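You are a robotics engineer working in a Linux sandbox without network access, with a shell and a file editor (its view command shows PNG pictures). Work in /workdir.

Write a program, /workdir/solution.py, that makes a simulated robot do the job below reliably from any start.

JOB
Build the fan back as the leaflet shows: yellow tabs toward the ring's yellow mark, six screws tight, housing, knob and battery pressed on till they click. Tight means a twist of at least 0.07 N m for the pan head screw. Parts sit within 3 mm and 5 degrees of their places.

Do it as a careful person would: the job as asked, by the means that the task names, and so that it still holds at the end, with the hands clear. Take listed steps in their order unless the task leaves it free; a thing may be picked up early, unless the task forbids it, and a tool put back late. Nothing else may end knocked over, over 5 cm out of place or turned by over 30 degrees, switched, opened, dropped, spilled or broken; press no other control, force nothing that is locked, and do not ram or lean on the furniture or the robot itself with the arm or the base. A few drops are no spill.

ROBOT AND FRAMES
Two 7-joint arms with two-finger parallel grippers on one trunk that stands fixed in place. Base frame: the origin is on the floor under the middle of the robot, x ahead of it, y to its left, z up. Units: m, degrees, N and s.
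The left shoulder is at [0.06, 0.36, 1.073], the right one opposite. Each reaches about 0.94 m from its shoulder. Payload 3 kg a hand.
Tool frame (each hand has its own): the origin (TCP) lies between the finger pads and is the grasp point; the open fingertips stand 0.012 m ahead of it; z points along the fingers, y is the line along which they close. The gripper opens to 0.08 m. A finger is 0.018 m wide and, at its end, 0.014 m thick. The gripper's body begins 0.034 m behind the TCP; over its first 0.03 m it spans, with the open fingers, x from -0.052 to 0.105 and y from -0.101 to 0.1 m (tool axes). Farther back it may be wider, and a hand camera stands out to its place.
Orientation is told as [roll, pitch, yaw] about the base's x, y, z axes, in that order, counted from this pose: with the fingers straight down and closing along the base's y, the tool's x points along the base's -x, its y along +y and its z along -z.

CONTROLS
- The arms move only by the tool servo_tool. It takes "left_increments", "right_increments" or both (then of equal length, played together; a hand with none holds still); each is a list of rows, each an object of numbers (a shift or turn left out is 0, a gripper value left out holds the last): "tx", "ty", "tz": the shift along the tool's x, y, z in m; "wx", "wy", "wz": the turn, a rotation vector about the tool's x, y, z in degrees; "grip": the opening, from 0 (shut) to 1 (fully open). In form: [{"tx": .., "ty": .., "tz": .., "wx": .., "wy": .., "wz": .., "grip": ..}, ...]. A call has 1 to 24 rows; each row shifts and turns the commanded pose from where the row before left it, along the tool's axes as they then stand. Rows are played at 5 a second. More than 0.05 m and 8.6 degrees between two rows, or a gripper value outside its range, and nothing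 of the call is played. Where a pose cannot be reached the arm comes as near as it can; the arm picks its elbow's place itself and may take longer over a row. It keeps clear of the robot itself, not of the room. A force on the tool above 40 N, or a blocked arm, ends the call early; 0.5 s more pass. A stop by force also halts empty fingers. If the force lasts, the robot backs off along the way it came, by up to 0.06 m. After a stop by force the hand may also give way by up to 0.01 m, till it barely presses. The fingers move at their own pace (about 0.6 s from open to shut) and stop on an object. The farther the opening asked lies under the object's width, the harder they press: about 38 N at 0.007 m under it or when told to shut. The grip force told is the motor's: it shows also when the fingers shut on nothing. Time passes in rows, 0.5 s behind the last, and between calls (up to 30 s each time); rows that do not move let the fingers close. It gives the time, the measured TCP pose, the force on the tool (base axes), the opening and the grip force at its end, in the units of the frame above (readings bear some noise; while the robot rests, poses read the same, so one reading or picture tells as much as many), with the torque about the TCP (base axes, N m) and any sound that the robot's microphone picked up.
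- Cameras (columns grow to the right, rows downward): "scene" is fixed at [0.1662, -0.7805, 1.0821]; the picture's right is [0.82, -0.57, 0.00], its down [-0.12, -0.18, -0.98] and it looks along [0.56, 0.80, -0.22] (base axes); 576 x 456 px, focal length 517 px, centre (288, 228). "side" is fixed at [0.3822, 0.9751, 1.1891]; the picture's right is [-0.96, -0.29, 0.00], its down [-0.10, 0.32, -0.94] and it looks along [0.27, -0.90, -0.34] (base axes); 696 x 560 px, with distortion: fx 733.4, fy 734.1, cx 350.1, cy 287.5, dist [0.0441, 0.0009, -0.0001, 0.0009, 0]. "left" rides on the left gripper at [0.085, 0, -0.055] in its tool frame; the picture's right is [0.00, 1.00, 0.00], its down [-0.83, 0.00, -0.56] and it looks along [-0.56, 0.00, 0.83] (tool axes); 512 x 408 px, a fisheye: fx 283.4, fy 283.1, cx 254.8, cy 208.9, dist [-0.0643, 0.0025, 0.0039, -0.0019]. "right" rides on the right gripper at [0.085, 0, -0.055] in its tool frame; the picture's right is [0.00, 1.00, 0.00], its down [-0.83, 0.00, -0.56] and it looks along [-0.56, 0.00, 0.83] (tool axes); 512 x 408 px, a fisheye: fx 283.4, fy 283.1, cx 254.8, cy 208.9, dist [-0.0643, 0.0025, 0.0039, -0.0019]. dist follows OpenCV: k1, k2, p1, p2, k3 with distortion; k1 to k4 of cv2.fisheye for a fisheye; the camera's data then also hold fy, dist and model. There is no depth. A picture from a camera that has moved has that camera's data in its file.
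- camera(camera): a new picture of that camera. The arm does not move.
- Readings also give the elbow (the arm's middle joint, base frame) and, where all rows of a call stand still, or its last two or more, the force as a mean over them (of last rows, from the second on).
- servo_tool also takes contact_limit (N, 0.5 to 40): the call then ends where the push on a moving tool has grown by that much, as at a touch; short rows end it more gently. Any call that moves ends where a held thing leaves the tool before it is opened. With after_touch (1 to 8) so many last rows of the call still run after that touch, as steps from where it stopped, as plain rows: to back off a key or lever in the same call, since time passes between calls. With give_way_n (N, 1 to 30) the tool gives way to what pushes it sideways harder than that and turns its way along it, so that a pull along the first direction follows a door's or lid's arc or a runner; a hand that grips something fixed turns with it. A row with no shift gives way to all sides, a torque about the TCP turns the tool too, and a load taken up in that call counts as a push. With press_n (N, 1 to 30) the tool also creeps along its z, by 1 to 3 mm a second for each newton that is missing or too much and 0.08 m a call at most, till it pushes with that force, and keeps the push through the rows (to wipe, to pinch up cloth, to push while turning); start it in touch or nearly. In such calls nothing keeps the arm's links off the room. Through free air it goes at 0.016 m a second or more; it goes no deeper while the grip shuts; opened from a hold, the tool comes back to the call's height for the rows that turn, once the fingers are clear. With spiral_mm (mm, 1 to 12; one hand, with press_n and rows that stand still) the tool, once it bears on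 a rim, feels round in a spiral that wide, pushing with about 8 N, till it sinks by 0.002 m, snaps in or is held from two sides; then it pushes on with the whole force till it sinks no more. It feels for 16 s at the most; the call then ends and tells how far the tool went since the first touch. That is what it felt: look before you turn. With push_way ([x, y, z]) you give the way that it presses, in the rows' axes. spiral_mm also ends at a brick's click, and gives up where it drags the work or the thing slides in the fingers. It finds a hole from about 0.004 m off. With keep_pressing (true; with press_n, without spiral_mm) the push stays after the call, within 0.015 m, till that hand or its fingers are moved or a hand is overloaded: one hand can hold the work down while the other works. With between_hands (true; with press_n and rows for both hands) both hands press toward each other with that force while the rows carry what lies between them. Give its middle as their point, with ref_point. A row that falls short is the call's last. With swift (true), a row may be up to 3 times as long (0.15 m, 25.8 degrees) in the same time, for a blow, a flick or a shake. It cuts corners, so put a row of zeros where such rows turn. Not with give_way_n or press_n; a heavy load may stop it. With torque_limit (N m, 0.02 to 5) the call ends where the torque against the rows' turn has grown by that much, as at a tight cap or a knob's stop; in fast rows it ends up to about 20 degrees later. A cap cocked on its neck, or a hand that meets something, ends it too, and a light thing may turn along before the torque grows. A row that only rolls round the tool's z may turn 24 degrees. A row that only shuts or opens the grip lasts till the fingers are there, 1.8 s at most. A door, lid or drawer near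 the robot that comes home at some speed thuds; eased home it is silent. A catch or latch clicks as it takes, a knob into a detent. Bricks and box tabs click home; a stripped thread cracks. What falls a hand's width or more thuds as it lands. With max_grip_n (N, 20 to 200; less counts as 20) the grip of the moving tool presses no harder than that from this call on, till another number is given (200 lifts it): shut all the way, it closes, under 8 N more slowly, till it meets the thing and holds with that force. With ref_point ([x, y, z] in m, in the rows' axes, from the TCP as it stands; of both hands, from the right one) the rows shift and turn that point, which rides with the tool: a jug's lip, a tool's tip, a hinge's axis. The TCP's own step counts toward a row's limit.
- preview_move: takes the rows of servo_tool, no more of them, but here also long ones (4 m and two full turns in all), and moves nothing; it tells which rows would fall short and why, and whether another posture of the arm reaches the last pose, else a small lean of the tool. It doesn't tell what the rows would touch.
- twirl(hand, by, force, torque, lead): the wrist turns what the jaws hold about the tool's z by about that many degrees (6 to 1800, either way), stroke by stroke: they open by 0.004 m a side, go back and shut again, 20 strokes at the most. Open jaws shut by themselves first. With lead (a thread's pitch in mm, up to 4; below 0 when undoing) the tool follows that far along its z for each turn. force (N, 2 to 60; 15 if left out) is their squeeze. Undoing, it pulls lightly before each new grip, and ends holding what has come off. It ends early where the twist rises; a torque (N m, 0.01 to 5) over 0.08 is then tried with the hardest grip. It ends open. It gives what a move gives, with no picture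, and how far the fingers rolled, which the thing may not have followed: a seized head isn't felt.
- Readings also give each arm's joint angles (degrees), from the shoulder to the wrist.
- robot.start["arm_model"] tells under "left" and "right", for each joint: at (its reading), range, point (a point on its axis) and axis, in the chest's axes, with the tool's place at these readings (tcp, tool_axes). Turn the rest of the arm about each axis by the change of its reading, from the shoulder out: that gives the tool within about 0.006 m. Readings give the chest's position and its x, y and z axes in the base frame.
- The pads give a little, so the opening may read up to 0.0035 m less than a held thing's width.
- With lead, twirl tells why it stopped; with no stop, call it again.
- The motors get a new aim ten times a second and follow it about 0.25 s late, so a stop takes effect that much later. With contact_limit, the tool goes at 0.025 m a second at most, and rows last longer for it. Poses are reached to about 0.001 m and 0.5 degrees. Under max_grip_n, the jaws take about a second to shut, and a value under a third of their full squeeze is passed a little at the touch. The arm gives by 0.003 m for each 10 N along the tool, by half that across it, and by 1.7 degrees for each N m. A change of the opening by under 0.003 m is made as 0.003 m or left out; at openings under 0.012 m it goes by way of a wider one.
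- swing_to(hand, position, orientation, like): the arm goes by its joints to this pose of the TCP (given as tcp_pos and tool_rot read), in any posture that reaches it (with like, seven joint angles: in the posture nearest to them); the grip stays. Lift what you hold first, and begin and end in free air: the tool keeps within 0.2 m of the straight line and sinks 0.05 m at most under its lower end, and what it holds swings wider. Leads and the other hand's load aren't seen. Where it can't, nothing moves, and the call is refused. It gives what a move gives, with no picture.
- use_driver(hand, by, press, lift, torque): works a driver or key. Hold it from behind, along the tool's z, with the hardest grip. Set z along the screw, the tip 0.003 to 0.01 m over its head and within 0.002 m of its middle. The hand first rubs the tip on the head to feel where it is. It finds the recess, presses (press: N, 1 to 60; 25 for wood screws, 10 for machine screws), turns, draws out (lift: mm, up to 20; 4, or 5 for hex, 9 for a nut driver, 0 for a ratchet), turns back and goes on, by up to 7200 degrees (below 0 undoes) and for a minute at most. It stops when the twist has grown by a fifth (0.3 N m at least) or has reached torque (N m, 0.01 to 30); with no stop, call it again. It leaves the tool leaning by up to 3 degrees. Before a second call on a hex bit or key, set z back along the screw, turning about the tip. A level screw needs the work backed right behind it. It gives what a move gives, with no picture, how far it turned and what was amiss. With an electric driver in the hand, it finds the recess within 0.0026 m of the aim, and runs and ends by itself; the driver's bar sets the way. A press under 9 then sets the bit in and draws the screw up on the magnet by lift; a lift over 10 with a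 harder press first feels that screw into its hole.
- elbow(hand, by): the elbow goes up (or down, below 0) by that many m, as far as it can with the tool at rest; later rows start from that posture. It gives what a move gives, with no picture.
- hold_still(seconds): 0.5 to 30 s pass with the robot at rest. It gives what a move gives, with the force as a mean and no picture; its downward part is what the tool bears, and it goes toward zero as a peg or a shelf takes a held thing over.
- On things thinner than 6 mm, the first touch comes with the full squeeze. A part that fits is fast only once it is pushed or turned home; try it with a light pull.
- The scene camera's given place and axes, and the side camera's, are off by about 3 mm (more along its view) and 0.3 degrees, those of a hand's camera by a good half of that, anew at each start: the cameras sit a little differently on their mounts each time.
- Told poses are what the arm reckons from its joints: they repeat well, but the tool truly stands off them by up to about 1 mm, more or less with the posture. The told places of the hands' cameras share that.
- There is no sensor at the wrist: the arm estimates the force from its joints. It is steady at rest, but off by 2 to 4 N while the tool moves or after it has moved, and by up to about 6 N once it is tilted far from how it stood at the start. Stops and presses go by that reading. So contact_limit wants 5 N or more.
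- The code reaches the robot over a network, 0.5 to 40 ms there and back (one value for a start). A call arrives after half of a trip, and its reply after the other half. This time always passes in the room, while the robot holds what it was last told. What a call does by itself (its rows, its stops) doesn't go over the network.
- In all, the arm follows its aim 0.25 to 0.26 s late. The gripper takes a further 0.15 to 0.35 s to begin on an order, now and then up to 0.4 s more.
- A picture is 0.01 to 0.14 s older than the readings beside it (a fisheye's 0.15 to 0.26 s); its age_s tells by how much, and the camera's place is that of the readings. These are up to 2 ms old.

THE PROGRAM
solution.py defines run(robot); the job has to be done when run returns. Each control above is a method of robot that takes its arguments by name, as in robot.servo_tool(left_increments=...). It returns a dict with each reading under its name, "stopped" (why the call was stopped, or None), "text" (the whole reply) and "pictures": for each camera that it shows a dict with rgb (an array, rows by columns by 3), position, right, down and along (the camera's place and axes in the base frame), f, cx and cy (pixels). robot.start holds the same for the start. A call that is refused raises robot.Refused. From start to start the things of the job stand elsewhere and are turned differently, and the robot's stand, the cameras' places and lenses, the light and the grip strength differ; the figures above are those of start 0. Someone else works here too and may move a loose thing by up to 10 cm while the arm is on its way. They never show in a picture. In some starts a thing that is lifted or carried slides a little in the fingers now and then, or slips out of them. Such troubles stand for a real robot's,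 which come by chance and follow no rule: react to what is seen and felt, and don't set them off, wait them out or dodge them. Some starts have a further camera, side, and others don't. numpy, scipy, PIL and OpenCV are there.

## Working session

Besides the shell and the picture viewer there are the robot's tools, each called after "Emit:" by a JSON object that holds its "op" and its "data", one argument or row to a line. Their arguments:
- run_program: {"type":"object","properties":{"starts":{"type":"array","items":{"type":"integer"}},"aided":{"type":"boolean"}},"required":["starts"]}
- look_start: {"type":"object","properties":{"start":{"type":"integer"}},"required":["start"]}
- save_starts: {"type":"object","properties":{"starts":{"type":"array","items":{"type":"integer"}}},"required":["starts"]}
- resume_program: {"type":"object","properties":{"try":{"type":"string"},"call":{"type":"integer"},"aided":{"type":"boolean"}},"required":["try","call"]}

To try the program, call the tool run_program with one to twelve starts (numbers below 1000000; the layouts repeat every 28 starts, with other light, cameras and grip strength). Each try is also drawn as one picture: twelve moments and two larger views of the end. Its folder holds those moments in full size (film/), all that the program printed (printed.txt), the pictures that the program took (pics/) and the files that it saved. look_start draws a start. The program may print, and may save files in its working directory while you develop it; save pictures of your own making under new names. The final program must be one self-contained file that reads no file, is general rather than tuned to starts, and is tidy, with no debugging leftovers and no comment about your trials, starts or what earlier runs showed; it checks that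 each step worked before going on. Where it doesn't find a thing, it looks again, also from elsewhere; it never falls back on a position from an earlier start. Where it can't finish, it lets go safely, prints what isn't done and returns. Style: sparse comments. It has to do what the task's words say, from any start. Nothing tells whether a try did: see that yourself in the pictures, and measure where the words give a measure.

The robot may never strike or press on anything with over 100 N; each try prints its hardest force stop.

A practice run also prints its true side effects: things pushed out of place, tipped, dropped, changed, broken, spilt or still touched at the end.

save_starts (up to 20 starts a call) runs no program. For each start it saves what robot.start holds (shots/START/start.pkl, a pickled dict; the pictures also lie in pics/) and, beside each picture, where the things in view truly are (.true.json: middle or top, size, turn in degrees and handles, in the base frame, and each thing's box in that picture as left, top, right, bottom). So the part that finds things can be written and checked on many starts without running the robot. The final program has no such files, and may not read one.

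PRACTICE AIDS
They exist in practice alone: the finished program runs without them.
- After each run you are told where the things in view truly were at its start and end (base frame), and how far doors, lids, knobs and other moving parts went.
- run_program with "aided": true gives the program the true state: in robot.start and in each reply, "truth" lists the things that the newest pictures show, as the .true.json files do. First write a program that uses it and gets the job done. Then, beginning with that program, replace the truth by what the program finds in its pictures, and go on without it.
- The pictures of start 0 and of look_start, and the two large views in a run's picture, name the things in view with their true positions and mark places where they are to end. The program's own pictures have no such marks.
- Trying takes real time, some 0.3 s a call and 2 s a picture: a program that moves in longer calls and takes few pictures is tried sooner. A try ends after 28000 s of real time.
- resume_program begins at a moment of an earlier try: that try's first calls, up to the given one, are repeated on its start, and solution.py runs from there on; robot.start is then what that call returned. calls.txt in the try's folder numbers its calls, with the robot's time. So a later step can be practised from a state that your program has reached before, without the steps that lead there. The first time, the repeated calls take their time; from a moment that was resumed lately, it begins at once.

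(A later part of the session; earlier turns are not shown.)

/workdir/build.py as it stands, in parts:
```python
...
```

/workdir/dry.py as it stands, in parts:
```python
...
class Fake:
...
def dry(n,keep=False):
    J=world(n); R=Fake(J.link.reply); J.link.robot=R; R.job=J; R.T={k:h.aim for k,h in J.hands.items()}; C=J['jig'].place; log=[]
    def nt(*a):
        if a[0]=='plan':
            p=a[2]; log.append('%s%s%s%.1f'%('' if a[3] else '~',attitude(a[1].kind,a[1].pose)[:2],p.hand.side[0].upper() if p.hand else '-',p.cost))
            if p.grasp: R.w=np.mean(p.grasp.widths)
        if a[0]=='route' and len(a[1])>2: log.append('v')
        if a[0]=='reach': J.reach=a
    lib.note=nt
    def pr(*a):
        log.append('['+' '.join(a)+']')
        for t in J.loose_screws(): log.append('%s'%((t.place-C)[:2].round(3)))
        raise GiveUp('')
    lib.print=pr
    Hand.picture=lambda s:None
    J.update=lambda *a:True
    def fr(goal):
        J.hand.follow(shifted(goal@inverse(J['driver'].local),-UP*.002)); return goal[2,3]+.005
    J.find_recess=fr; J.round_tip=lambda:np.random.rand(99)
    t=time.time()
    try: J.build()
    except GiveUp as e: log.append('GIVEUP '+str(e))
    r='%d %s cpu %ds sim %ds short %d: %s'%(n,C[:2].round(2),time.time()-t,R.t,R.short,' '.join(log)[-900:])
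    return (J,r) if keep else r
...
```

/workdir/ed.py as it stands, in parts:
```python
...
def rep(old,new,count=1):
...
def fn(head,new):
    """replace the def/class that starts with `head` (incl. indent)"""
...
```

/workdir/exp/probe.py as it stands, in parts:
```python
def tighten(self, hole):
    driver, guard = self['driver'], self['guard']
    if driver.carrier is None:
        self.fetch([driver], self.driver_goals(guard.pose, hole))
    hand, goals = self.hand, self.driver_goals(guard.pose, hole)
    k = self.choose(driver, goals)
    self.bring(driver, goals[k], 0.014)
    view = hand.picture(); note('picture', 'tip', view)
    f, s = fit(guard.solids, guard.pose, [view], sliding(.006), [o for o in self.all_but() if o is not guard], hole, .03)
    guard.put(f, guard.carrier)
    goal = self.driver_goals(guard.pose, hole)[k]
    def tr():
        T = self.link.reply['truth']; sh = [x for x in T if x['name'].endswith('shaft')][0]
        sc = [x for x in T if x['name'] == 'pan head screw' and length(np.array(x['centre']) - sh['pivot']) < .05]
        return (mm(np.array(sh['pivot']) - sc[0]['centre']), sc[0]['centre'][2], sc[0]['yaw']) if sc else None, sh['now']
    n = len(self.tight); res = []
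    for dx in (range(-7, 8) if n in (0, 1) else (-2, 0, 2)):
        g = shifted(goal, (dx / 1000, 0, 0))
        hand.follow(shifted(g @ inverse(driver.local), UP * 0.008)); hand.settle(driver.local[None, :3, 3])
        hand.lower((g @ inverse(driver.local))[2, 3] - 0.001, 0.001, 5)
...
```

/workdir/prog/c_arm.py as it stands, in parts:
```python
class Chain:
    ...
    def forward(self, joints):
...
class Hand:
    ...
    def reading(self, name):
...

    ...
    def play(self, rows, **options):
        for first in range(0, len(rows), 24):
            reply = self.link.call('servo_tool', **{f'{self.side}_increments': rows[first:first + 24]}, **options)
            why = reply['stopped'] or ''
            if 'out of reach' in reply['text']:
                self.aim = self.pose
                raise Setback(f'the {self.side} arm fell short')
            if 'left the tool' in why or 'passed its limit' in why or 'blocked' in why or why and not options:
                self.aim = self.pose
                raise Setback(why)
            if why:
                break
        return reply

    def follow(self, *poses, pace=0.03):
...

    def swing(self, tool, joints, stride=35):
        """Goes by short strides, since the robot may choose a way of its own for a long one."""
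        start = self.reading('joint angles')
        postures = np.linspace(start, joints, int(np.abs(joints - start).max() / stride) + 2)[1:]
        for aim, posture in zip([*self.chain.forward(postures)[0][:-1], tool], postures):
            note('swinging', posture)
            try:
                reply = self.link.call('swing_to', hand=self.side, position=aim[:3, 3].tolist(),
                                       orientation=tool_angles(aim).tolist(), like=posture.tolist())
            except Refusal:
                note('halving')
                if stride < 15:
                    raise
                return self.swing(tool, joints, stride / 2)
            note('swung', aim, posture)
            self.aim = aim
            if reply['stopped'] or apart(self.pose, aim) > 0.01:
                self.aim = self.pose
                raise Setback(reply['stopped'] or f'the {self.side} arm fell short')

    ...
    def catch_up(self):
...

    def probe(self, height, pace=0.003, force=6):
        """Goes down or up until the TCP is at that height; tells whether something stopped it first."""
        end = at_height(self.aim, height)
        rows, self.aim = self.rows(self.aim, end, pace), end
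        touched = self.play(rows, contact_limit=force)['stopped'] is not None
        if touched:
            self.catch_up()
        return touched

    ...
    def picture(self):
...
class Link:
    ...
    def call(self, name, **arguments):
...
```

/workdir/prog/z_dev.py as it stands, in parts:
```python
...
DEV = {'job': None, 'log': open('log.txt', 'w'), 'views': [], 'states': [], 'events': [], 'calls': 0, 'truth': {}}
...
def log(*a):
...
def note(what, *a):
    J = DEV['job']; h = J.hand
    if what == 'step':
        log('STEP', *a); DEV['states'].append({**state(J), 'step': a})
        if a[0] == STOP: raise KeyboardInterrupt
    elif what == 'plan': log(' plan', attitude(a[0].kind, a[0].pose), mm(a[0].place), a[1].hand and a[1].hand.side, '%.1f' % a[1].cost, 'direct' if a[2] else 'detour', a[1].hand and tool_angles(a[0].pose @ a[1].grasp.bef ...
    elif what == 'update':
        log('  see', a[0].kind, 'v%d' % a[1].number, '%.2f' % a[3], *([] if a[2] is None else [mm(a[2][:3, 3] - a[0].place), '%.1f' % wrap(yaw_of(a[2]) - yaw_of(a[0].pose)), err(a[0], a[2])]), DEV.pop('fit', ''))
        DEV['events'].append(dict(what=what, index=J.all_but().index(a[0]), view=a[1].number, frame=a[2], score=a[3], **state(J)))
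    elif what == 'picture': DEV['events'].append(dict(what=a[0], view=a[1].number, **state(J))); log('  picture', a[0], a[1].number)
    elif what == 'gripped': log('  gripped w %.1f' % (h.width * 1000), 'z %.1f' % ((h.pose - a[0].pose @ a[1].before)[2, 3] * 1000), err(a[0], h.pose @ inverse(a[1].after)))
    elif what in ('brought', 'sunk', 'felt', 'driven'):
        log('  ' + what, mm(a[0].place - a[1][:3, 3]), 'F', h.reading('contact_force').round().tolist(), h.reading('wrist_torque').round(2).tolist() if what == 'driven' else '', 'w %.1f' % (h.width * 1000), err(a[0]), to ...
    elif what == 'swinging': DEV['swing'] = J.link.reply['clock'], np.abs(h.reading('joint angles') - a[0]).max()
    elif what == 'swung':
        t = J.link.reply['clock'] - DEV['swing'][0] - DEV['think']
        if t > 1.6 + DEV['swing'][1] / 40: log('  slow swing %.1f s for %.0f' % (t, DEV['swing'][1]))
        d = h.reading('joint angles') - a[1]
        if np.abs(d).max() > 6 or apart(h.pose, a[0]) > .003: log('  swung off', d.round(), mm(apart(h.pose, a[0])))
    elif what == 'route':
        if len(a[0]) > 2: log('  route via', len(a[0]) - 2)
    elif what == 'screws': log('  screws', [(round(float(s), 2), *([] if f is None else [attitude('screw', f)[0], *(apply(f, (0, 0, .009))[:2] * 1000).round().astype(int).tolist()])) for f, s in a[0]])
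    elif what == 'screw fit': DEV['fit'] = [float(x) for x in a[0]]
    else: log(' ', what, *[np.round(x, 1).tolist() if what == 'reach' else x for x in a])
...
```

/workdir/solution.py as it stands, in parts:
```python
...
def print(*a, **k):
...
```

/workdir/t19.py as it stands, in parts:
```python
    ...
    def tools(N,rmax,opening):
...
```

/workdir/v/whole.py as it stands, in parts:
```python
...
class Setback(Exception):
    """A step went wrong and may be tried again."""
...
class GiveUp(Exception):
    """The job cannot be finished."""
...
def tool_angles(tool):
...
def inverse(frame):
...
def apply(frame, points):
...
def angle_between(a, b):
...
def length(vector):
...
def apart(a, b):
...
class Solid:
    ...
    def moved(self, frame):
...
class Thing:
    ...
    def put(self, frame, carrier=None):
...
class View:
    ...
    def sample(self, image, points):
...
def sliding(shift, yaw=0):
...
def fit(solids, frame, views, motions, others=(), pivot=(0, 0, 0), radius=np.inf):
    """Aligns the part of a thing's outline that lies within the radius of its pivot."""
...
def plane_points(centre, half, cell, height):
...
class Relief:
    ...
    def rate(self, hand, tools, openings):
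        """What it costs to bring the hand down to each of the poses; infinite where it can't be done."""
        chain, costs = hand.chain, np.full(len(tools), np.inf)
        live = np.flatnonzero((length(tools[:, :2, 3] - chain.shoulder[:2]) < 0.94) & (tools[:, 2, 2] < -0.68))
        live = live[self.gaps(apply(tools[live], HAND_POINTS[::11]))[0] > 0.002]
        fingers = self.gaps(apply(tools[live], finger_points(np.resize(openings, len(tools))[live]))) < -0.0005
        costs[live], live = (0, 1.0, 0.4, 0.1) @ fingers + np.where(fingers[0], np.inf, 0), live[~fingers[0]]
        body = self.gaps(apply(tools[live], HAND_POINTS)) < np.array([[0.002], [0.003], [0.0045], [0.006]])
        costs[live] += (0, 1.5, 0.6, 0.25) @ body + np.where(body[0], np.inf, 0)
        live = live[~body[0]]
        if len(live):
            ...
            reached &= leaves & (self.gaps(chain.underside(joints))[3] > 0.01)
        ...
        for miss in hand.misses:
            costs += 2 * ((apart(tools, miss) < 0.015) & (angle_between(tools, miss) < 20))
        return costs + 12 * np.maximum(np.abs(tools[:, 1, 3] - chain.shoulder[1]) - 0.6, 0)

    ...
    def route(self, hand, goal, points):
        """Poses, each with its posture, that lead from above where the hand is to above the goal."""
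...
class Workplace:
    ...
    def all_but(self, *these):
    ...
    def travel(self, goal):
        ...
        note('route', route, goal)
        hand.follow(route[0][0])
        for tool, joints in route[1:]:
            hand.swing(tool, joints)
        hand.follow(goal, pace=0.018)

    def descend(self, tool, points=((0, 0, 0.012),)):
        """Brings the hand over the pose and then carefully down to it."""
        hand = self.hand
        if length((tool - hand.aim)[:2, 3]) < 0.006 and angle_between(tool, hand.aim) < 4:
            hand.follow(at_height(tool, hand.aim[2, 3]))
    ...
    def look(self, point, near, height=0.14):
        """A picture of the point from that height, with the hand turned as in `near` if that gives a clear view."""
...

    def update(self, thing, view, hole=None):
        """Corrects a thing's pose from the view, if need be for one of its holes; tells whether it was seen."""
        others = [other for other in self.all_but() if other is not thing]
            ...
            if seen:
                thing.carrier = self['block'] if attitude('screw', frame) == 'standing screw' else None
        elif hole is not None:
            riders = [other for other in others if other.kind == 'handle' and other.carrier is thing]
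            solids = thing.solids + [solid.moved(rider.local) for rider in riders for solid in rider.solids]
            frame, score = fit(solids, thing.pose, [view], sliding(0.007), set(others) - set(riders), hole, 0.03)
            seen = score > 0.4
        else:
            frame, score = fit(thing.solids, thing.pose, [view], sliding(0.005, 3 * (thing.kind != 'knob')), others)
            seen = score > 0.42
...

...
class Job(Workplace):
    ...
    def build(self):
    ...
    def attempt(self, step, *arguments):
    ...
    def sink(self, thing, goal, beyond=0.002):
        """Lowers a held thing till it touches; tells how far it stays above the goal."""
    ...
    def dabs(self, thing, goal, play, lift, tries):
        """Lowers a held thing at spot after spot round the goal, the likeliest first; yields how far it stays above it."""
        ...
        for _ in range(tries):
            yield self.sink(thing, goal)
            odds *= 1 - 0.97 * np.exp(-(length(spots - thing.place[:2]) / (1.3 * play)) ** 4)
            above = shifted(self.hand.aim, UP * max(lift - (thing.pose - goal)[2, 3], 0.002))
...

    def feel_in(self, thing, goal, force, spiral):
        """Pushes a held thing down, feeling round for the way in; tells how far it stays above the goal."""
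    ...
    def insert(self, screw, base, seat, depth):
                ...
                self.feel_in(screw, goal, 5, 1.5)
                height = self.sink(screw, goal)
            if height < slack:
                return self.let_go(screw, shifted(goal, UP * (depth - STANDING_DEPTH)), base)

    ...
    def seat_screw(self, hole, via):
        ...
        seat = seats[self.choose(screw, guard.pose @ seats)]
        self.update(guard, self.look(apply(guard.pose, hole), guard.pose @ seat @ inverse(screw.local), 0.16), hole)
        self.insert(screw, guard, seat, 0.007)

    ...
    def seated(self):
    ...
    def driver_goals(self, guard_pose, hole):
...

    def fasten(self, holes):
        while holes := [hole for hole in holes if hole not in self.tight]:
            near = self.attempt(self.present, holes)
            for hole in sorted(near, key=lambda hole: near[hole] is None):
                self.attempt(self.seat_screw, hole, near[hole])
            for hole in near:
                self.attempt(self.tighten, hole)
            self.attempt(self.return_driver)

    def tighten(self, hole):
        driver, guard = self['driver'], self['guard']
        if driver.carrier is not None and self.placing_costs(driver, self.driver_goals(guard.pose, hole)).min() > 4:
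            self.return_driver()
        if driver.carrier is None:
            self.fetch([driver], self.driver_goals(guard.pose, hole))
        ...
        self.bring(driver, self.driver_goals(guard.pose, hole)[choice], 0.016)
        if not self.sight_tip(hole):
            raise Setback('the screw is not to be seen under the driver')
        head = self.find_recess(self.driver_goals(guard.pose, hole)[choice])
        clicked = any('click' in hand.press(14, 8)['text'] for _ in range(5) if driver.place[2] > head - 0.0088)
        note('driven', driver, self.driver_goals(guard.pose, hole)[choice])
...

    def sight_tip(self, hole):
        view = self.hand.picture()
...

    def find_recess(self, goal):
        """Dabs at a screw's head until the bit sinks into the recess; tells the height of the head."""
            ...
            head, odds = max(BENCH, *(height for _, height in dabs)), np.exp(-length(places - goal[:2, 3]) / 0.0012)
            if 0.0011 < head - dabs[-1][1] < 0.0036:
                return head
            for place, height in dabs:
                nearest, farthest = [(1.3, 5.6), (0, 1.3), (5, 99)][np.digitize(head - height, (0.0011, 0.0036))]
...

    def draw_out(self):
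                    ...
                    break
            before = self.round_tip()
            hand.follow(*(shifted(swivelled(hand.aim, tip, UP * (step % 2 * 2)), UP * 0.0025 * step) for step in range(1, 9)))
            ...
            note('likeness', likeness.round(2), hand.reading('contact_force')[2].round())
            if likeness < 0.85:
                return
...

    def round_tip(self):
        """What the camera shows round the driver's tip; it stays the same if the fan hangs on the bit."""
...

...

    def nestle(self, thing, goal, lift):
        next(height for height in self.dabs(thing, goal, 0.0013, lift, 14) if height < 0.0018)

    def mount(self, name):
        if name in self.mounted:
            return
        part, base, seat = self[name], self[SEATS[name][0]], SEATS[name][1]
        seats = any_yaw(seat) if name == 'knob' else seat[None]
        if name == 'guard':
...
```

View /workdir/v/a.png

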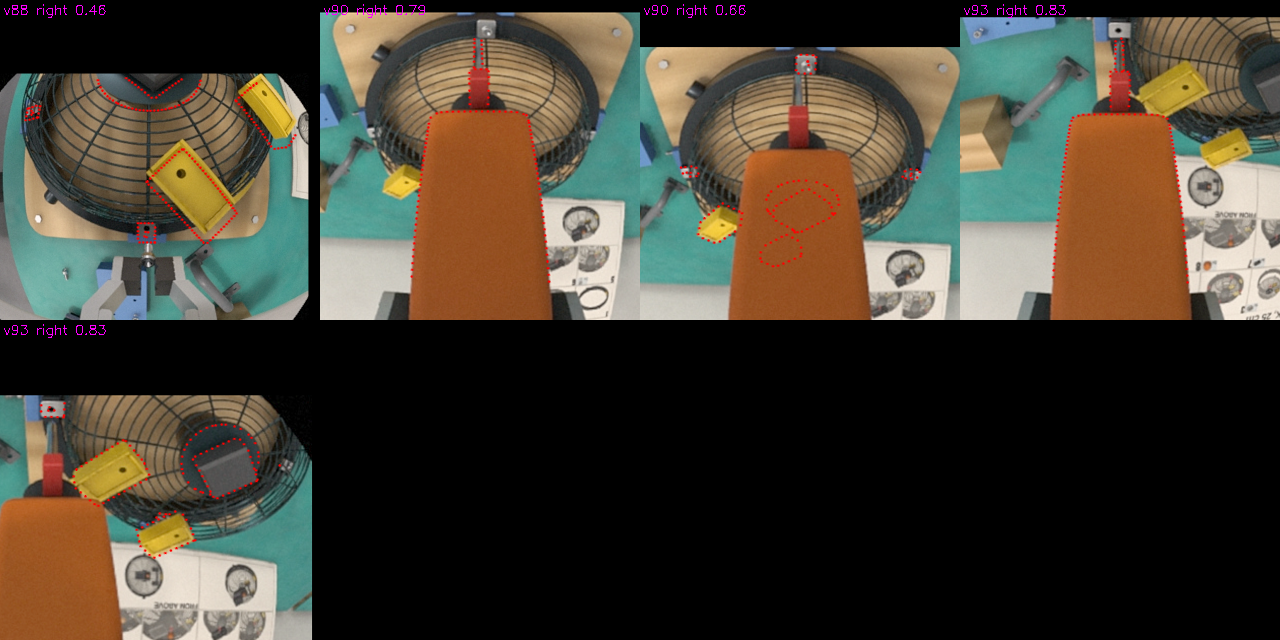

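```bash
cd /workdir && python - <<'E'
from ed import *
fn('    def swing(', '''    def swing(self, tool, joints):
        """Goes by short strides, since the robot may choose a way of its own for a long one."""
        start = self.reading('joint angles')
        postures = np.linspace(start, joints, int(np.abs(joints - start).max() / 35) + 2)[1:]
        for aim, posture in zip([*self.chain.forward(postures)[0][:-1], tool], postures):
            note('swinging', posture)
            try:
                reply = self.link.call('swing_to', hand=self.side, position=aim[:3, 3].tolist(),
                                       orientation=tool_angles(aim).tolist(), like=posture.tolist())
            except Refusal:
                note('refused')
                self.follow(aim)
                continue
            note('swung', aim, posture)
            self.aim = aim
            if reply['stopped'] or apart(self.pose, aim) > 0.01:
                self.aim = self.pose
                raise Setback(reply['stopped'] or f'the {self.side} arm fell short')
''')
rep("""            if 'left the tool' in why or 'passed its limit' in why or 'blocked' in why or why and not options:
                self.aim = self.pose
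                raise Setback(why)
""","""            if 'left the tool' in why or 'blocked' in why or why and not options:
                self.aim = self.pose
                raise Setback(why)
""")
rep("""        if touched:
            self.catch_up()
        return touched""","""        if touched:
            self.catch_up()
        return touched""")
rep("""        hand.follow(route[0][0])
        for tool, joints in route[1:]:
            hand.swing(tool, joints)
        hand.follow(goal, pace=0.018)
""","""        try:
            hand.follow(route[0][0])
            for tool, joints in route[1:]:
                hand.swing(tool, joints)
            hand.follow(goal, pace=0.018)
        except Setback as setback:
            hand.misses += [goal] * ('left the tool' not in str(setback))
            raise
""")
rep("costs += 2 * ((apart(tools, miss) < 0.015) & (angle_between(tools, miss) < 20))","costs += 2 * ((length((tools - miss)[:, :2, 3]) < 0.015) & (angle_between(tools, miss) < 20))")
rep("        return costs + 12 * np.maximum(np.abs(tools[:, 1, 3] - chain.shoulder[1]) - 0.6, 0)","""        across, near_trunk = np.abs(tools[:, 1, 3] - chain.shoulder[1]) - 0.6, 0.22 - apply(tools, (0, 0, -0.2))[:, 0]
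        return costs + 12 * np.maximum(across, 0) + 30 * np.maximum(near_trunk, 0)""")
rep("""        elif hole is not None:
            riders = [other for other in others if other.kind == 'handle' and other.carrier is thing]
            solids = thing.solids + [solid.moved(rider.local) for rider in riders for solid in rider.solids]
            frame, score = fit(solids, thing.pose, [view], sliding(0.007), set(others) - set(riders), hole, 0.03)
            seen = score > 0.4
""","")
rep("""    def update(self, thing, view, hole=None):
        \"\"\"Corrects a thing's pose from the view, if need be for one of its holes; tells whether it was seen.\"\"\"""","""    def update(self, thing, view):
        \"\"\"Corrects a thing's pose from the view; tells whether it was seen.\"\"\"""")
rep("sliding(0.005, 3 * (thing.kind != 'knob'))","sliding(0.005, 4 * (thing.kind != 'knob'))")
fn('    def sight_tip(','''    def sight_hole(self, hole, view):
        """Corrects the fan's pose from the view, most closely at that hole."""
        guard, handle = self['guard'], self['handle']
        seen = self.update(guard, view)
        solids = guard.solids + [solid.moved(handle.local) for solid in handle.solids if handle.carrier is guard]
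        others = [thing for thing in self.all_but(handle) if thing is not guard]
        frame, score = fit(solids, guard.pose, [view], sliding(0.0025), others, hole, 0.03)
        note('update', guard, view, frame, score, others)
        if score > 0.55:
            guard.put(frame, guard.carrier)
        elif not seen:
            raise Setback('a screw hole is not to be seen')
''')
rep("""        if not self.sight_tip(hole):
            raise Setback('the screw is not to be seen under the driver')
        head = self.find_recess(self.driver_goals(guard.pose, hole)[choice])
""","""        view = hand.picture()
        self.update(driver, view)
        self.sight_hole(hole, view)
        head = self.find_recess(self.seated[hole], self.driver_goals(guard.pose, hole)[choice])
""")
rep("self.update(guard, self.look(apply(guard.pose, hole), guard.pose @ seat @ inverse(screw.local), 0.16), hole)","self.sight_hole(hole, self.look(apply(guard.pose, hole), guard.pose @ seat @ inverse(screw.local), 0.16))")
rep("    def find_recess(self, goal):","    def find_recess(self, screw, goal):")
rep("""            if 0.0011 < head - dabs[-1][1] < 0.0036:
                return head
""","""            if head < goal[2, 3] + 0.001:
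                if len(dabs) == 6:
                    self.screws.remove(screw)
                    raise Setback('there is no screw in the hole')
                head = goal[2, 3] + 0.0047
            elif 0.0011 < head - dabs[-1][1] < 0.0036:
                return head
""")
rep("""        driver, guard = self['driver'], self['guard']
        if driver.carrier is not None and""","""        driver, guard = self['driver'], self['guard']
        if hole not in self.seated:
            return
        if driver.carrier is not None and""")
fn('    def fasten(','''    def fasten(self, holes):
        for _ in range(8):
            holes = [hole for hole in holes if hole not in self.tight]
            if not holes:
                return
            near = self.attempt(self.present, holes)
            for hole in sorted(near, key=lambda hole: near[hole] is None):
                self.attempt(self.seat_screw, hole, near[hole])
            for hole in near:
                self.attempt(self.tighten, hole)
            self.attempt(self.return_driver)
        raise GiveUp('a screw does not stay in its hole')
''')
rep("            yield self.sink(thing, goal)\n","            yield self.sink(thing, goal, 0.0045)\n")
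rep("""                height = self.sink(screw, goal)
            if height < slack:
""","""                height = self.sink(screw, goal, 0.0045)
            if height < -0.0033 and base.kind == 'guard':
                raise Setback('the screw went down beside its hole')
            if height < slack:
""")
fn('    def nestle(','''    def nestle(self, thing, goal, lift):
        for height in self.dabs(thing, goal, 0.0022, lift, 7):
            if height > 0.0018:
                self.feel_in(thing, goal, 6, 3)
                height = self.sink(thing, goal)
            if height < 0.0018:
                return
''')
s=open('dry.py').read().replace("def fr(goal):","def fr(screw,goal):").replace("    t=time.time()\n    try: J.build()","    _s=J.sink; J.sink=lambda t,g,b=0:_s(t,g,min(b,0.001))\n    t=time.time()\n    try: J.build()").replace("J.update=lambda *a:True","J.update=J.sight_hole=lambda *a:True"); open('dry.py','w').write(s)
rep("index=J.all_but().index(a[0])","index=(J.all_but() + [a[0]]).index(a[0])")
rep("if t > 1.6 + DEV['swing'][1] / 40","if t > 2.0 + DEV['swing'][1] / 40")
E
grep -n "def probe" -A9 prog/c_arm.py; grep -a "^666 \|^666:" runs/035_start4/calls.txt
```

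```text
153:    def probe(self, height, pace=0.003, force=6):
154-        """Goes down or up until the TCP is at that height; tells whether something stopped it first."""
155-        end = at_height(self.aim, height)
156-        rows, self.aim = self.rows(self.aim, end, pace), end
157-        touched = self.play(rows, contact_limit=force)['stopped'] is not None
158-        if touched:
159-            self.catch_up()
160-        return touched
161-
162-    def press(self, force, rows=5, **options):
666 952.5 s servo_tool
```

```bash
cd /workdir && export OMP_NUM_THREADS=1 OPENBLAS_NUM_THREADS=1 && python - <<'E'
from ed import *
fn('    def round_tip(','''    def beside_tip(self):
        """What the camera shows on both sides of the driver's tip; it stays the same if the fan hangs on the bit."""
        view = self.hand.picture()
        points = np.vstack([plane_points((0, side), (0.02, 0.01), 0.001, 0) for side in (-0.018, 0.018)])
        light = view.sample(view.log.mean(2), apply(self['driver'].pose, points))
        return (light - cv2.GaussianBlur(light, (0, 0), 4)).ravel()
''')
rep("self.round_tip()","self.beside_tip()",2)
rep("if likeness < 0.85:","if likeness < 0.6:")
s=open('dry.py').read().replace("round_tip","beside_tip"); open('dry.py','w').write(s)
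E
python dry.py 8 15 2>&1 | tail; python build.py dev
```

```text
15 [0.6 0.2] cpu 89s sim 1074s short 0: ~lyL4.0 v lyR0.6 ~lyR0.9 lyR0.0 ~lyR1.5 lyR0.3 ~lyR2.5 lyL0.8 v ~lyL9.6 lyL2.2 ~lyR9.1 lyL4.1 v guL0.0 stL1.1 stL1.1 stL1.8 stL2.4 drL0.0 haL0.0 stL0.7 stL0.7 drL0.0 hoL0.9 knL0.6 baL0.0
8 [0.46 0.05] cpu 119s sim 1031s short 0: lyR0.7 lyR2.0 lyL4.7 v ~lyL4.8 lyL1.9 ~lyL7.0 lyL1.7 ~lyL9.8 lyL2.5 guL0.2 stL1.1 stL1.0 stL1.8 stR2.4 drR0.0 haL1.7 v stL0.8 stL0.7 drL0.6 hoR1.5 v knL0.7 v baL1.0
1988 lines
```

Emit:
{"op": "run_program", "data": {
  "starts": [91,9,103,92],
  "aided": true
}}

```text
start 91: the program ran to its end; ended at 1933 s after 1329 calls; force stops 0; side effects: none; picture: runs/036_start91/film.png
truly, at the start (base frame, m): domed wire guard middle [0.781, 0.436, 0.787], turned 113.0 degrees; short carry handle middle [0.905, -0.11, 0.773], turned -105.0 degrees; pan head screw middle [0.606, -0.133, 0.754], turned -161.0 degrees; pan head screw middle [0.657, -0.244, 0.754], turned 77.0 degrees; pan head screw middle [0.651, -0.192, 0.754], turned -147.0 degrees; pan head screw middle [0.697, -0.13, 0.754], turned -110.0 degrees; pan head screw middle [0.614, 0.032, 0.753], turned -158.0 degrees; pan head screw middle [0.828, -0.314, 0.754], turned -95.0 degrees; control housing middle [0.737, -0.242, 0.766], turned 178.0 degrees; ribbed speed knob middle [0.642, -0.092, 0.758], turned 35.0 degrees; small battery middle [0.734, -0.343, 0.772], turned -119.0 degrees; electric cross screwdriver middle [0.929, -0.233, 0.909], turned -90.0 degrees; way bar (green end pushed in: it drives in; red: o middle [0.924, -0.233, 0.858], slid to 0.005 (shut -0.005, open 0.005); cross screwdriver middle [0.93, -0.316, 0.851], turned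 -90.0 degrees; electric cross screwdriver shaft middle [0.93, -0.233, 0.805], turned to -0.0 degrees (shut 0.0, open 360.0); rim ring middle [0.805, 0.1, 0.778], turned -90.0 degrees
truly, at the end (base frame, m): domed wire guard middle [0.803, 0.1, 0.822], turned -90.0 degrees; short carry handle middle [0.804, 0.181, 0.878], turned -89.0 degrees; pan head screw middle [0.849, 0.17, 0.853], turned -175.0 degrees; pan head screw middle [0.711, 0.192, 0.788], turned -146.0 degrees; pan head screw middle [0.757, 0.169, 0.853], turned 61.0 degrees; pan head screw middle [0.712, 0.008, 0.788], turned -17.0 degrees; pan head screw middle [0.896, 0.008, 0.788], turned 107.0 degrees; pan head screw middle [0.895, 0.192, 0.788], turned 4.0 degrees; control housing middle [0.803, 0.087, 0.86], turned -90.0 degrees; ribbed speed knob middle [0.803, 0.124, 0.876], turned -88.0 degrees; small battery middle [0.804, 0.066, 0.889], turned -90.0 degrees
truly, parts that move: way bar (green end pushed in: it drives in; red: o slides from -5 (shut) to 5 (open) mm: 5 at the start, 5 to 5 on the way, 5 at the end; electric cross screwdriver shaft turns from 0 (shut) to 360 (open) degrees: -0 at the start, -15129.7 to -0 on the way, -15129.7 at the end
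stand_screw_ahead: the screw is not where it should be

start 9: the program ran to its end; ended at 1650 s after 1043 calls; force stops 0; side effects: none; picture: runs/036_start9/film.png
truly, at the start (base frame, m): domed wire guard middle [0.701, 0.322, 0.787], turned -114.0 degrees; short carry handle middle [0.901, -0.204, 0.773], turned -93.0 degrees; pan head screw middle [0.874, -0.155, 0.754], turned -16.0 degrees; pan head screw middle [0.804, -0.231, 0.754], turned 95.0 degrees; pan head screw middle [0.598, -0.163, 0.753], turned -111.0 degrees; pan head screw middle [0.888, -0.107, 0.754], turned -173.0 degrees; pan head screw middle [0.565, -0.201, 0.754], turned 66.0 degrees; control housing middle [0.693, -0.424, 0.766], turned 99.0 degrees; ribbed speed knob middle [0.549, -0.274, 0.758], turned 90.0 degrees; small battery middle [0.583, -0.434, 0.772], turned -109.0 degrees; rim ring middle [0.705, 0.0, 0.778], turned -90.0 degrees; electric cross screwdriver middle [0.829, -0.333, 0.909], turned -90.0 degrees; way bar (green end pushed in: it drives in; red: o middle [0.824, -0.333, 0.858], slid to 0.005 (shut -0.005, open 0.005); cross screwdriver middle [0.83, -0.416, 0.851], turned -90.0 degrees; electric cross screwdriver shaft middle [0.83, -0.333, 0.805], turned to -0.0 degrees (shut 0.0, open 360.0)
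truly, at the end (base frame, m): domed wire guard middle [0.706, -0.001, 0.822], turned -90.0 degrees; short carry handle middle [0.901, -0.204, 0.773], turned -93.0 degrees; pan head screw middle [0.69, -0.265, 0.771], turned 154.0 degrees; pan head screw middle [0.69, -0.205, 0.771], turned -75.0 degrees; pan head screw middle [0.615, -0.092, 0.792], turned 2.0 degrees; pan head screw middle [0.69, -0.235, 0.771], turned 163.0 degrees; pan head screw middle [0.602, -0.205, 0.753], turned 90.0 degrees; pan head screw middle [0.66, -0.205, 0.771], turned 162.0 degrees; control housing middle [0.693, -0.424, 0.766], turned 99.0 degrees; ribbed speed knob middle [0.549, -0.274, 0.758], turned 90.0 degrees; small battery middle [0.583, -0.434, 0.772], turned -109.0 degrees; electric cross screwdriver middle [0.829, -0.333, 0.909], turned -90.0 degrees; way bar (green end pushed in: it drives in; red: o middle [0.824, -0.333, 0.858], slid to 0.005 (shut -0.005, open 0.005); cross screwdriver middle [0.83, -0.416, 0.851], turned -90.0 degrees; electric cross screwdriver shaft middle [0.83, -0.333, 0.805], turned to -0.0 degrees (shut 0.0, open 360.0); rim ring middle [0.706, 0.0, 0.778], turned -90.0 degrees
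truly, parts that move: way bar (green end pushed in: it drives in; red: o slides from -5 (shut) to 5 (open) mm: 5 at the start, 5 to 5 on the way, 5 at the end; electric cross screwdriver shaft turns from 0 (shut) to 360 (open) degrees: -0 at the start, -0 to -0 on the way, -0 at the end
stand_screw_ahead: the screw is not where it should be
stand_screw_ahead: stopped in row 2 (right hand): the held thing left the tool; the commanded pose is now the measured one
mount: the guard does not go into its place
seat_screw: the screw cannot be taken to its place
seat_screw: no grasp suits the screw
seat_screw: no grasp suits the screw
seat_screw: no grasp suits the screw

start 103: the program ran to its end; ended at 2654 s after 1666 calls; force stops 0; side effects: none; picture: runs/036_start103/film.png
truly, at the start (base frame, m): domed wire guard middle [0.694, 0.422, 0.787], turned -127.0 degrees; short carry handle middle [0.791, -0.124, 0.773], turned -90.0 degrees; pan head screw middle [0.771, -0.072, 0.754], turned -125.0 degrees; pan head screw middle [0.585, -0.272, 0.754], turned -163.0 degrees; pan head screw middle [0.617, -0.177, 0.754], turned -84.0 degrees; pan head screw middle [0.826, -0.074, 0.754], turned 56.0 degrees; pan head screw middle [0.766, -0.177, 0.754], turned -73.0 degrees; pan head screw middle [0.869, -0.08, 0.754], turned 125.0 degrees; control housing middle [0.719, -0.263, 0.766], turned -84.0 degrees; ribbed speed knob middle [0.529, -0.226, 0.758], turned -112.0 degrees; small battery middle [0.598, -0.342, 0.772], turned -92.0 degrees; electric cross screwdriver middle [0.829, -0.233, 0.909], turned -90.0 degrees; cross screwdriver middle [0.83, -0.316, 0.851], turned -90.0 degrees; way bar (green end pushed in: it drives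 in; red: o middle [0.824, -0.233, 0.858], slid to 0.005 (shut -0.005, open 0.005); rim ring middle [0.705, 0.1, 0.778], turned -90.0 degrees; electric cross screwdriver shaft middle [0.83, -0.233, 0.805], turned to -0.0 degrees (shut 0.0, open 360.0)
truly, at the end (base frame, m): domed wire guard middle [0.705, 0.1, 0.822], turned -90.0 degrees; short carry handle middle [0.705, 0.181, 0.878], turned -90.0 degrees; pan head screw middle [0.613, 0.191, 0.788], turned -37.0 degrees; pan head screw middle [0.797, 0.007, 0.788], turned 97.0 degrees; pan head screw middle [0.797, 0.191, 0.788], turned 139.0 degrees; pan head screw middle [0.751, 0.17, 0.853], turned 178.0 degrees; pan head screw middle [0.659, 0.17, 0.853], turned 167.0 degrees; control housing middle [0.704, 0.087, 0.86], turned -91.0 degrees; ribbed speed knob middle [0.705, 0.124, 0.876], turned 28.0 degrees; small battery middle [0.704, 0.066, 0.889], turned -91.0 degrees
truly, parts that move: way bar (green end pushed in: it drives in; red: o slides from -5 (shut) to 5 (open) mm: 5 at the start, 5 to 5 on the way, 5 at the end; electric cross screwdriver shaft turns from 0 (shut) to 360 (open) degrees: -0 at the start, -15183.1 to -0 on the way, -15183.1 at the end
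stand_screw_ahead: the screw is not where it should be
stand_screw_ahead: stopped in row 6 (right hand): the held thing left the tool; the commanded pose is now the measured one
stand_screw_ahead: stopped in row 4 (right hand): the held thing left the tool; the commanded pose is now the measured one
stand_screw_ahead: stopped (right hand): the held thing left the tool; the commanded pose is now the measured one
stand_screw_ahead: stopped (right hand): the held thing left the tool; the commanded pose is now the measured one
seat_screw: stopped in row 2 (left hand): the held thing left the tool; the commanded pose is now the measured one

start 92: the program ran to its end; ended at 475 s after 310 calls; force stops 0; side effects: none; picture: runs/036_start92/film.png
truly, at the start (base frame, m): domed wire guard middle [0.468, 0.426, 0.787], turned 30.0 degrees; short carry handle middle [0.537, -0.15, 0.773], turned -95.0 degrees; pan head screw middle [0.335, -0.185, 0.754], turned 144.0 degrees; pan head screw middle [0.33, -0.309, 0.754], turned 111.0 degrees; pan head screw middle [0.355, -0.242, 0.754], turned -63.0 degrees; pan head screw middle [0.305, -0.347, 0.754], turned -70.0 degrees; pan head screw middle [0.639, -0.206, 0.754], turned -153.0 degrees; pan head screw middle [0.305, -0.418, 0.754], turned 75.0 degrees; control housing middle [0.474, -0.326, 0.766], turned -83.0 degrees; ribbed speed knob middle [0.273, -0.146, 0.758], turned 27.0 degrees; small battery middle [0.389, -0.326, 0.772], turned -90.0 degrees; rim ring middle [0.455, 0.05, 0.778], turned -90.0 degrees; electric cross screwdriver middle [0.579, -0.283, 0.909], turned -90.0 degrees; cross screwdriver middle [0.58, -0.366, 0.851], turned -90.0 degrees; way bar (green end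 pushed in: it drives in; red: o middle [0.574, -0.283, 0.858], slid to 0.005 (shut -0.005, open 0.005); electric cross screwdriver shaft middle [0.58, -0.283, 0.805], turned to -0.0 degrees (shut 0.0, open 360.0)
truly, at the end (base frame, m): domed wire guard middle [0.468, 0.426, 0.787], turned 30.0 degrees; short carry handle middle [0.537, -0.15, 0.773], turned -95.0 degrees; pan head screw middle [0.281, -0.212, 0.753], turned 118.0 degrees; pan head screw middle [0.33, -0.309, 0.754], turned 111.0 degrees; pan head screw middle [0.41, -0.185, 0.771], turned 5.0 degrees; pan head screw middle [0.639, -0.206, 0.754], turned -153.0 degrees; pan head screw middle [0.379, -0.364, 0.759], turned 15.0 degrees; control housing middle [0.474, -0.326, 0.766], turned -83.0 degrees; ribbed speed knob middle [0.273, -0.146, 0.758], turned 27.0 degrees; small battery middle [0.389, -0.326, 0.772], turned -90.0 degrees; way bar (green end pushed in: it drives in; red: o middle [0.574, -0.283, 0.858], slid to 0.005 (shut -0.005, open 0.005); electric cross screwdriver shaft middle [0.58, -0.283, 0.805], turned to -0.0 degrees (shut 0.0, open 360.0); rim ring middle [0.455, 0.05, 0.778], turned -90.0 degrees; electric cross screwdriver middle [0.579, -0.283, 0.909], turned -90.0 degrees; cross screwdriver middle [0.58, -0.366, 0.851], turned -90.0 degrees
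truly, parts that move: way bar (green end pushed in: it drives in; red: o slides from -5 (shut) to 5 (open) mm: 5 at the start, 5 to 5 on the way, 5 at the end; electric cross screwdriver shaft turns from 0 (shut) to 360 (open) degrees: -0 at the start, -0 to -0 on the way, -0 at the end
stand_screw_ahead: stopped (right hand): the held thing left the tool; the commanded pose is now the measured one
stand_screw_ahead: the left arm fell short
stand_screw_ahead: the left arm fell short
stand_screw_ahead: the left arm fell short
```

```bash
cd /workdir; ./lg 036_start92 | grep -v "slow" | tail -42 | cut -c1-190
```

```text
162 swung off [-9 0 9 0 -2 0 1] .4
167 STEP stand_screw_ahead ()
167 plan lying screw [306.6 -356.1 751.8] left 4.7 direct [0 45 112]
170 route via 1
173 swung off [-7 0 7 0 0 0 0] 2.0
176 swung off [3 0 -5 1 -10 0 12] 1.1
179 see screw v28 .95 [1.3 1 0] .8 err [.5 -.1 .5] tilt 79 [.95 .8 .75]
186 gripped w 8 z -.6 err [-.1 .1 1.1] tilt 79
189 swung off [-2 0 6 0 18 0 -19] .1
198 see block v29 .71 [-.7 -.5 0] .4 
204 brought [.1 -.4 5.5] F [0 0 2] w 8 err [-.1 .5 0] tilt 1 [0 -34 -19]
205 sunk [.3 -.3 3.2] F [-1 -1 3] w 8 err [-.3 .4 .3] tilt 1 
207 sunk [-.9 .3 3.2] F [0 -1 3] w 8 err [-.1 -.2 .3] tilt 1 
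209 sunk [.4 .8 3.3] F [1 -2 3] w 8 err [-.4 .3 .2] tilt 1 
211 sunk [-.8 -1.1 3.3] F [-1 -2 1] w 8 err [-.2 .2 .2] tilt 1 
213 sunk [1.5 .2 -1.3] F [0 -3 2] w 8 err [-.5 -.1 .8] tilt 1 
220 see block v30 .67 [-.3 0 0] -.4 
220 see screw v30 .92 [0 0 0] -159.9 err [1.5 .2 0] [.79 .82 .76 .92]
220 STEP stand_screw_ahead ()
220 plan lying screw [327.5 -178.1 751.8] left 3.6 detour [-1 0 140]
230 see screw v31 .92 [9.9 -8 16.2] -144.9 err [-2.4 1.1 -5] tilt 79 [.91 .76 .92]
230 plan inverted screw [337.4 -186.1 768] left 5.3 detour [0 0 160]
238 gripped w 8 z -.4 err [4.3 -.2 -5] tilt 78
249 brought [0 -.5 8] F [2 -2 1] w 8 err [-2.3 -6.1 -.5] tilt 34 [0 45 60]
250 sunk [.1 -.8 5.1] F [0 -1 0] w 8 err [-2.4 -6.8 -.6] tilt 35 
252 plan lying screw [294.8 -200.8 751.8] left 1.8 direct [0 45 -120]
255 refused
257 refused
259 refused
260 ! left hand out of reach approached as far as the arm can: row 1 (row 1: the arm would meet the other arm; short by .015 m and 8 degrees)
260 PRINT stand_screw_ahead: the left arm fell short
290 swung off [-9 0 9 0 -1 0 1] .8
294 swung off [-6 0 6 0 -1 0 0] .6
300 STEP stand_screw_ahead ()
300 plan lying screw [287.5 -209.7 751.8] left 4 direct [0 45 -165]
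303 route via 1
307 refused
308 ! left hand out of reach approached as far as the arm can: row 11 (row 11: the arm would meet the other arm; short by .005 m and 1 degrees)
308 PRINT stand_screw_ahead: the left arm fell short
310 ! left hand out of reach approached as far as the arm can: row 1 (row 1: the arm would meet the other arm; short by .007 m and 0 degrees)
310 PRINT stand_screw_ahead: the left arm fell short
310 END cpu 116
```

```bash
cd /workdir && ./lg 036_start9 | grep -v slow | grep -B22 -A22 -m1 "cannot be taken" | cut -c1-130; for s in 9 91 103; do ./lg 036_start$s | grep -B4 -m1 "not where it should" | cut -c1-130; done
```

```text
820 gripped w 35.9 z -.2 err [.3 -.4 .2] 
829 brought [-.1 -.4 11.8] F [2 2 -4] w 35.9 err [.6 -.3 .2] [0 0 -90]
830 sunk [.2 -.7 .2] F [0 2 -3] w 35.9 err [.4 -.1 -.2] yaw -.1 
836 see guard v74 .62 [0 .1 0] .2 err [.5 -.8 0] yaw -.1 
836 STEP present ([(0.0919 .0919 .0065) (0.0919 -.0919 .0065) (-.0919 .0919 .0065) (-.0919 -.0919 .0065)],)
836 reach -89.9 [1.7 1.6 7 2.3] [.6 .6 .7 .6]
836 STEP seat_screw ((-.0919 .0919 .0065) (0.0919 -.0919 .0065))
836 plan standing screw [660.6 -267.4 762] right 1.7 direct [0 0 45]
836 route via 1
838 swung off [7 0 -8 0 0 0 0] 1.0
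844 see block v75 .60 [.5 .3 0] -.2 
844 see screw v75 .97 [0 0 0] .2 err [-1 2 0] [.8 .84 .8 .97]
849 gripped w 7.6 z .4 err [-1.3 1 -.4] tilt 6
854 see guard v76 .61 [1.7 -1.1 0] .2 err [-1.1 .4 0] yaw -.3 
854 see guard v76 .85 [.1 .1 0] 0 err [-1.2 .3 0] yaw -.3 
857 brought [-.1 -.1 9.1] F [-3 1 3] w 7.6 err [-.7 .8 .4] tilt 6 [0 0 45]
858 sunk [-.5 .5 -.4] F [-2 2 1] w 7.6 err [-.3 1.3 -1.1] tilt 1 
860 plan standing screw [615.8 -93.7 783.5] left 6.9 direct [0 -15 45]
862 swung off [6 0 -6 0 -1 0 0] .7
863 route via 1
869 see guard v77 .68 [-.9 .3 0] -.5 err [.8 0 0] yaw .1 
877 gripped w 7.1 z .4 err [1 .4 -.9] 
878 PRINT seat_screw: the screw cannot be taken to its place
889 brought [.3 -.1 3.7] F [2 3 1] w 7.1 err [.9 0 -.6] tilt 35 [0 20 -180]
890 sunk [-.3 -.1 2.2] F [2 2 1] w 7.1 err [1.5 0 -1.1] tilt 35 
910 swung off [-9 0 9 0 -1 0 1] .9
933 STEP seat_screw ((-.0919 .0919 .0065) (0.0919 -.0919 .0065))
933 plan standing screw [661 -237 762] right 1.1 direct [0 0 45]
939 see block v86 .65 [0 .3 0] 0 [.6 .52 .57]
939 see screw v86 .98 [0 0 0] -.3 err [-1 1.7 0] [.85 .81 .81 .98]
944 gripped w 7.6 z -.2 err [-.9 2 .2] tilt 6
949 see guard v87 .60 [2.7 .6 0] .1 err [-.9 .4 0] yaw .1 
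949 see guard v87 .83 [0 -.1 0] 0 err [-.9 .6 0] yaw .1 
953 brought [.2 -.2 9.9] F [-1 0 0] w 7.6 err [-1 1.5 .6] tilt 6 [0 0 45]
954 sunk [-.3 .3 5.3] F [-2 2 0] w 7.6 err [-.6 1.1 .2] tilt 6 
955 felt [-1.7 -.7 -1.4] F [-3 3 3] w 7.6 err [0 1 -.1] 
956 sunk [-1.8 -.5 -1.3] F [-3 3 2] w 7.6 err [0 .9 -.2] 
958 PRINT seat_screw: no grasp suits the screw
977 swung off [-10 0 10 0 -1 0 0] .6
1000 STEP seat_screw ((-.0919 .0919 .0065) (0.0919 -.0919 .0065))
1000 PRINT seat_screw: no grasp suits the screw
1021 swung off [-10 0 10 0 -1 0 0] .4
1043 STEP seat_screw ((-.0919 .0919 .0065) (0.0919 -.0919 .0065))
1043 PRINT seat_screw: no grasp suits the screw
1043 END cpu 339
106 sunk [-.3 -.1 .7] F [-1 2 2] w 16.8 err [-8.1 1.9 .7] tilt 80 
108 plan lying screw [530.3 -179.9 751.8] left .6 direct [0 45 180]
113 route via 1
120 see screw v19 .00 
120 PRINT stand_screw_ahead: the screw is not where it should be
44 swung off [7 0 -6 0 -1 0 1] .8
68 STEP stand_screw_ahead ()
68 plan lying screw [696.1 -138.5 751.8] right 2.6 detour [1 11 65]
74 see screw v16 .00 [.64 .62 .24]
74 PRINT stand_screw_ahead: the screw is not where it should be
220 STEP stand_screw_ahead ()
220 plan lying screw [768.9 -184.3 751.8] right 3.4 detour [1 -9 -76]
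220 route via 1
231 see screw v25 .63 [-4.3 10.8 16.2] 76.1 err [2.4 -3.5 -6] tilt 80 [.63 .62 .63]
231 PRINT stand_screw_ahead: the screw is not where it should be
```

```bash
cd /workdir && ls -l --time-style=+%H:%M solution.py runs/03[56]*/log.txt runs/03[56]*/film.png | awk '{print $6,$7}'; for s in 91 103; do tail -1 runs/036_start$s/log.txt; awk '{print $4}' runs/036_start$s/calls.txt | sort | uniq -c | tr '\n' ' '; echo; grep -a likeness runs/036_start$s/log.txt | awk '{printf "%s ", $4}'; echo; done; python t21.py '036_*' | sed 's/  */ /g'; cat > t27.py <<'E'
import re,glob,sys,numpy as np
R={}
for f in sorted(sum([glob.glob(f'runs/{p}/log.txt') for p in sys.argv[1:]],[])):
    cur=None
    for l in open(f):
        if 'STEP' in l: step=l
        m=re.search(r' plan (\D+?) \[',l)
        if m: kind=m.group(1); det='detour' in l
        if 'brought' in l and not det:
            k=kind+(' handle' if '0.0723' in step and 'stand' in kind else '')+(' tighten' if 'tighten' in step else '')
            cur=[0,0]; R.setdefault(k,[]).append(cur)
        elif 'brought' in l: cur=None
        if cur and ('sunk' in l or ' dab ' in l): cur[0]+=1
        if cur and 'felt' in l: cur[1]+=1
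for k,v in R.items(): print(k,' '.join('%d%s'%(a,'/%d'%b if b else '') for a,b in v))
E
python t27.py '03[56]_*'
```

```text
00:00 runs/035_start19/film.png
12:33 runs/035_start19/log.txt
00:00 runs/035_start4/film.png
12:29 runs/035_start4/log.txt
00:00 runs/035_start9/film.png
11:56 runs/035_start9/log.txt
00:00 runs/035_start92/film.png
12:02 runs/035_start92/log.txt
00:00 runs/036_start103/film.png
13:25 runs/036_start103/log.txt
00:00 runs/036_start9/film.png
13:01 runs/036_start9/log.txt
00:00 runs/036_start91/film.png
13:07 runs/036_start91/log.txt
00:00 runs/036_start92/film.png
12:45 runs/036_start92/log.txt
12:37 solution.py
1329 1933 END cpu 229
    108 camera     835 servo_tool     386 swing_to 
0.04 0.34 -0.0 0.44 -0.0 -0.05 
1666 2654 END cpu 513
    153 camera    1019 servo_tool     494 swing_to 
0.03 0.38 0.15 0.25 0.15 -0.05 
036_start103 93 lying sc [-1 3 0]>[-3 -1 0] y0.0 t79; 158 lying sc [ 0 -7 0]>[8 1 0] y0.0 t80; 319 OUT lying screw; 381 OUT lying screw; 444 lying sc [4 6 0]>[0 6 0] y0.0 t82; 507 OUT lying screw; 571 lying sc [-3 3 0]>[-2 3 0] y0.0 t80; 636 OUT lying screw; 704 lying sc [-4 -1 1]>[ 1 -3 0] y0.0 t79; 1268 OUT standing screw; 1356 lying sc [ 0 6 -1]>[ 5 -3 0] y0.0 t82
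036_start9 105 lying sc [0 9 1]>[-8 2 0] y0.0 t80; 224 OUT lying screw; 305 lying sc [3 4 0]>[-2 -3 0] y0.0 t79; 368 lying sc [1 3 0]>[-3 1 0] y0.0 t80; 719 guard [0 0 0]>[ 0 -2 -6] y-0.2 t1; 757 guard [0 0 0]>[ 0 0 -5] y0.0 t0
036_start91 141 lying sc [-7 -2 0]>[ 3 -7 0] y0.0 t79; 197 lying sc [5 8 0]>[8 0 0] y0.0 t85; 275 lying sc [-1 5 0]>[ 0 -4 0] y0.0 t81; 467 lying sc [ 4 0 -1]>[-3 2 -1] y0.0 t76; 1286 battery [-1 1 0]>[-1 0 0] y-5.9 t0
036_start92 126 OUT lying screw; 249 inverted [ 4 0 -5]>[-2 -6 0] y0.0 t34
lying screw 1 3 1 2 1 1 1 1 11 1 1 1 1 1 1 6 1 1 1 1 2 3 1 12 10 1 1 1 1 1 1 1 6 1 5
guard 1 1 14 14 14 14 1 1 1 1 10/5 1 14/7 1 1 1 1 1 1
standing screw 1 1 2/1 5 0 1 2/1 4 2/1 1 22 3/1 2/1 2 2/1 1 1 2/1 1 2/1 1 1
driver tighten 4 2 5 2 4 2 4 2 4 24 1 24 1 24 2 2 2 3 2 2 2 2 2 7 2 2
driver 1 3 4 1 1 1 1 1 1 1
handle 1 1 1
standing screw handle 13 2/1 6/1 9/1 1 1
housing 1/2 1/1
knob 1/1 1/1
battery 1/1 1/1
```

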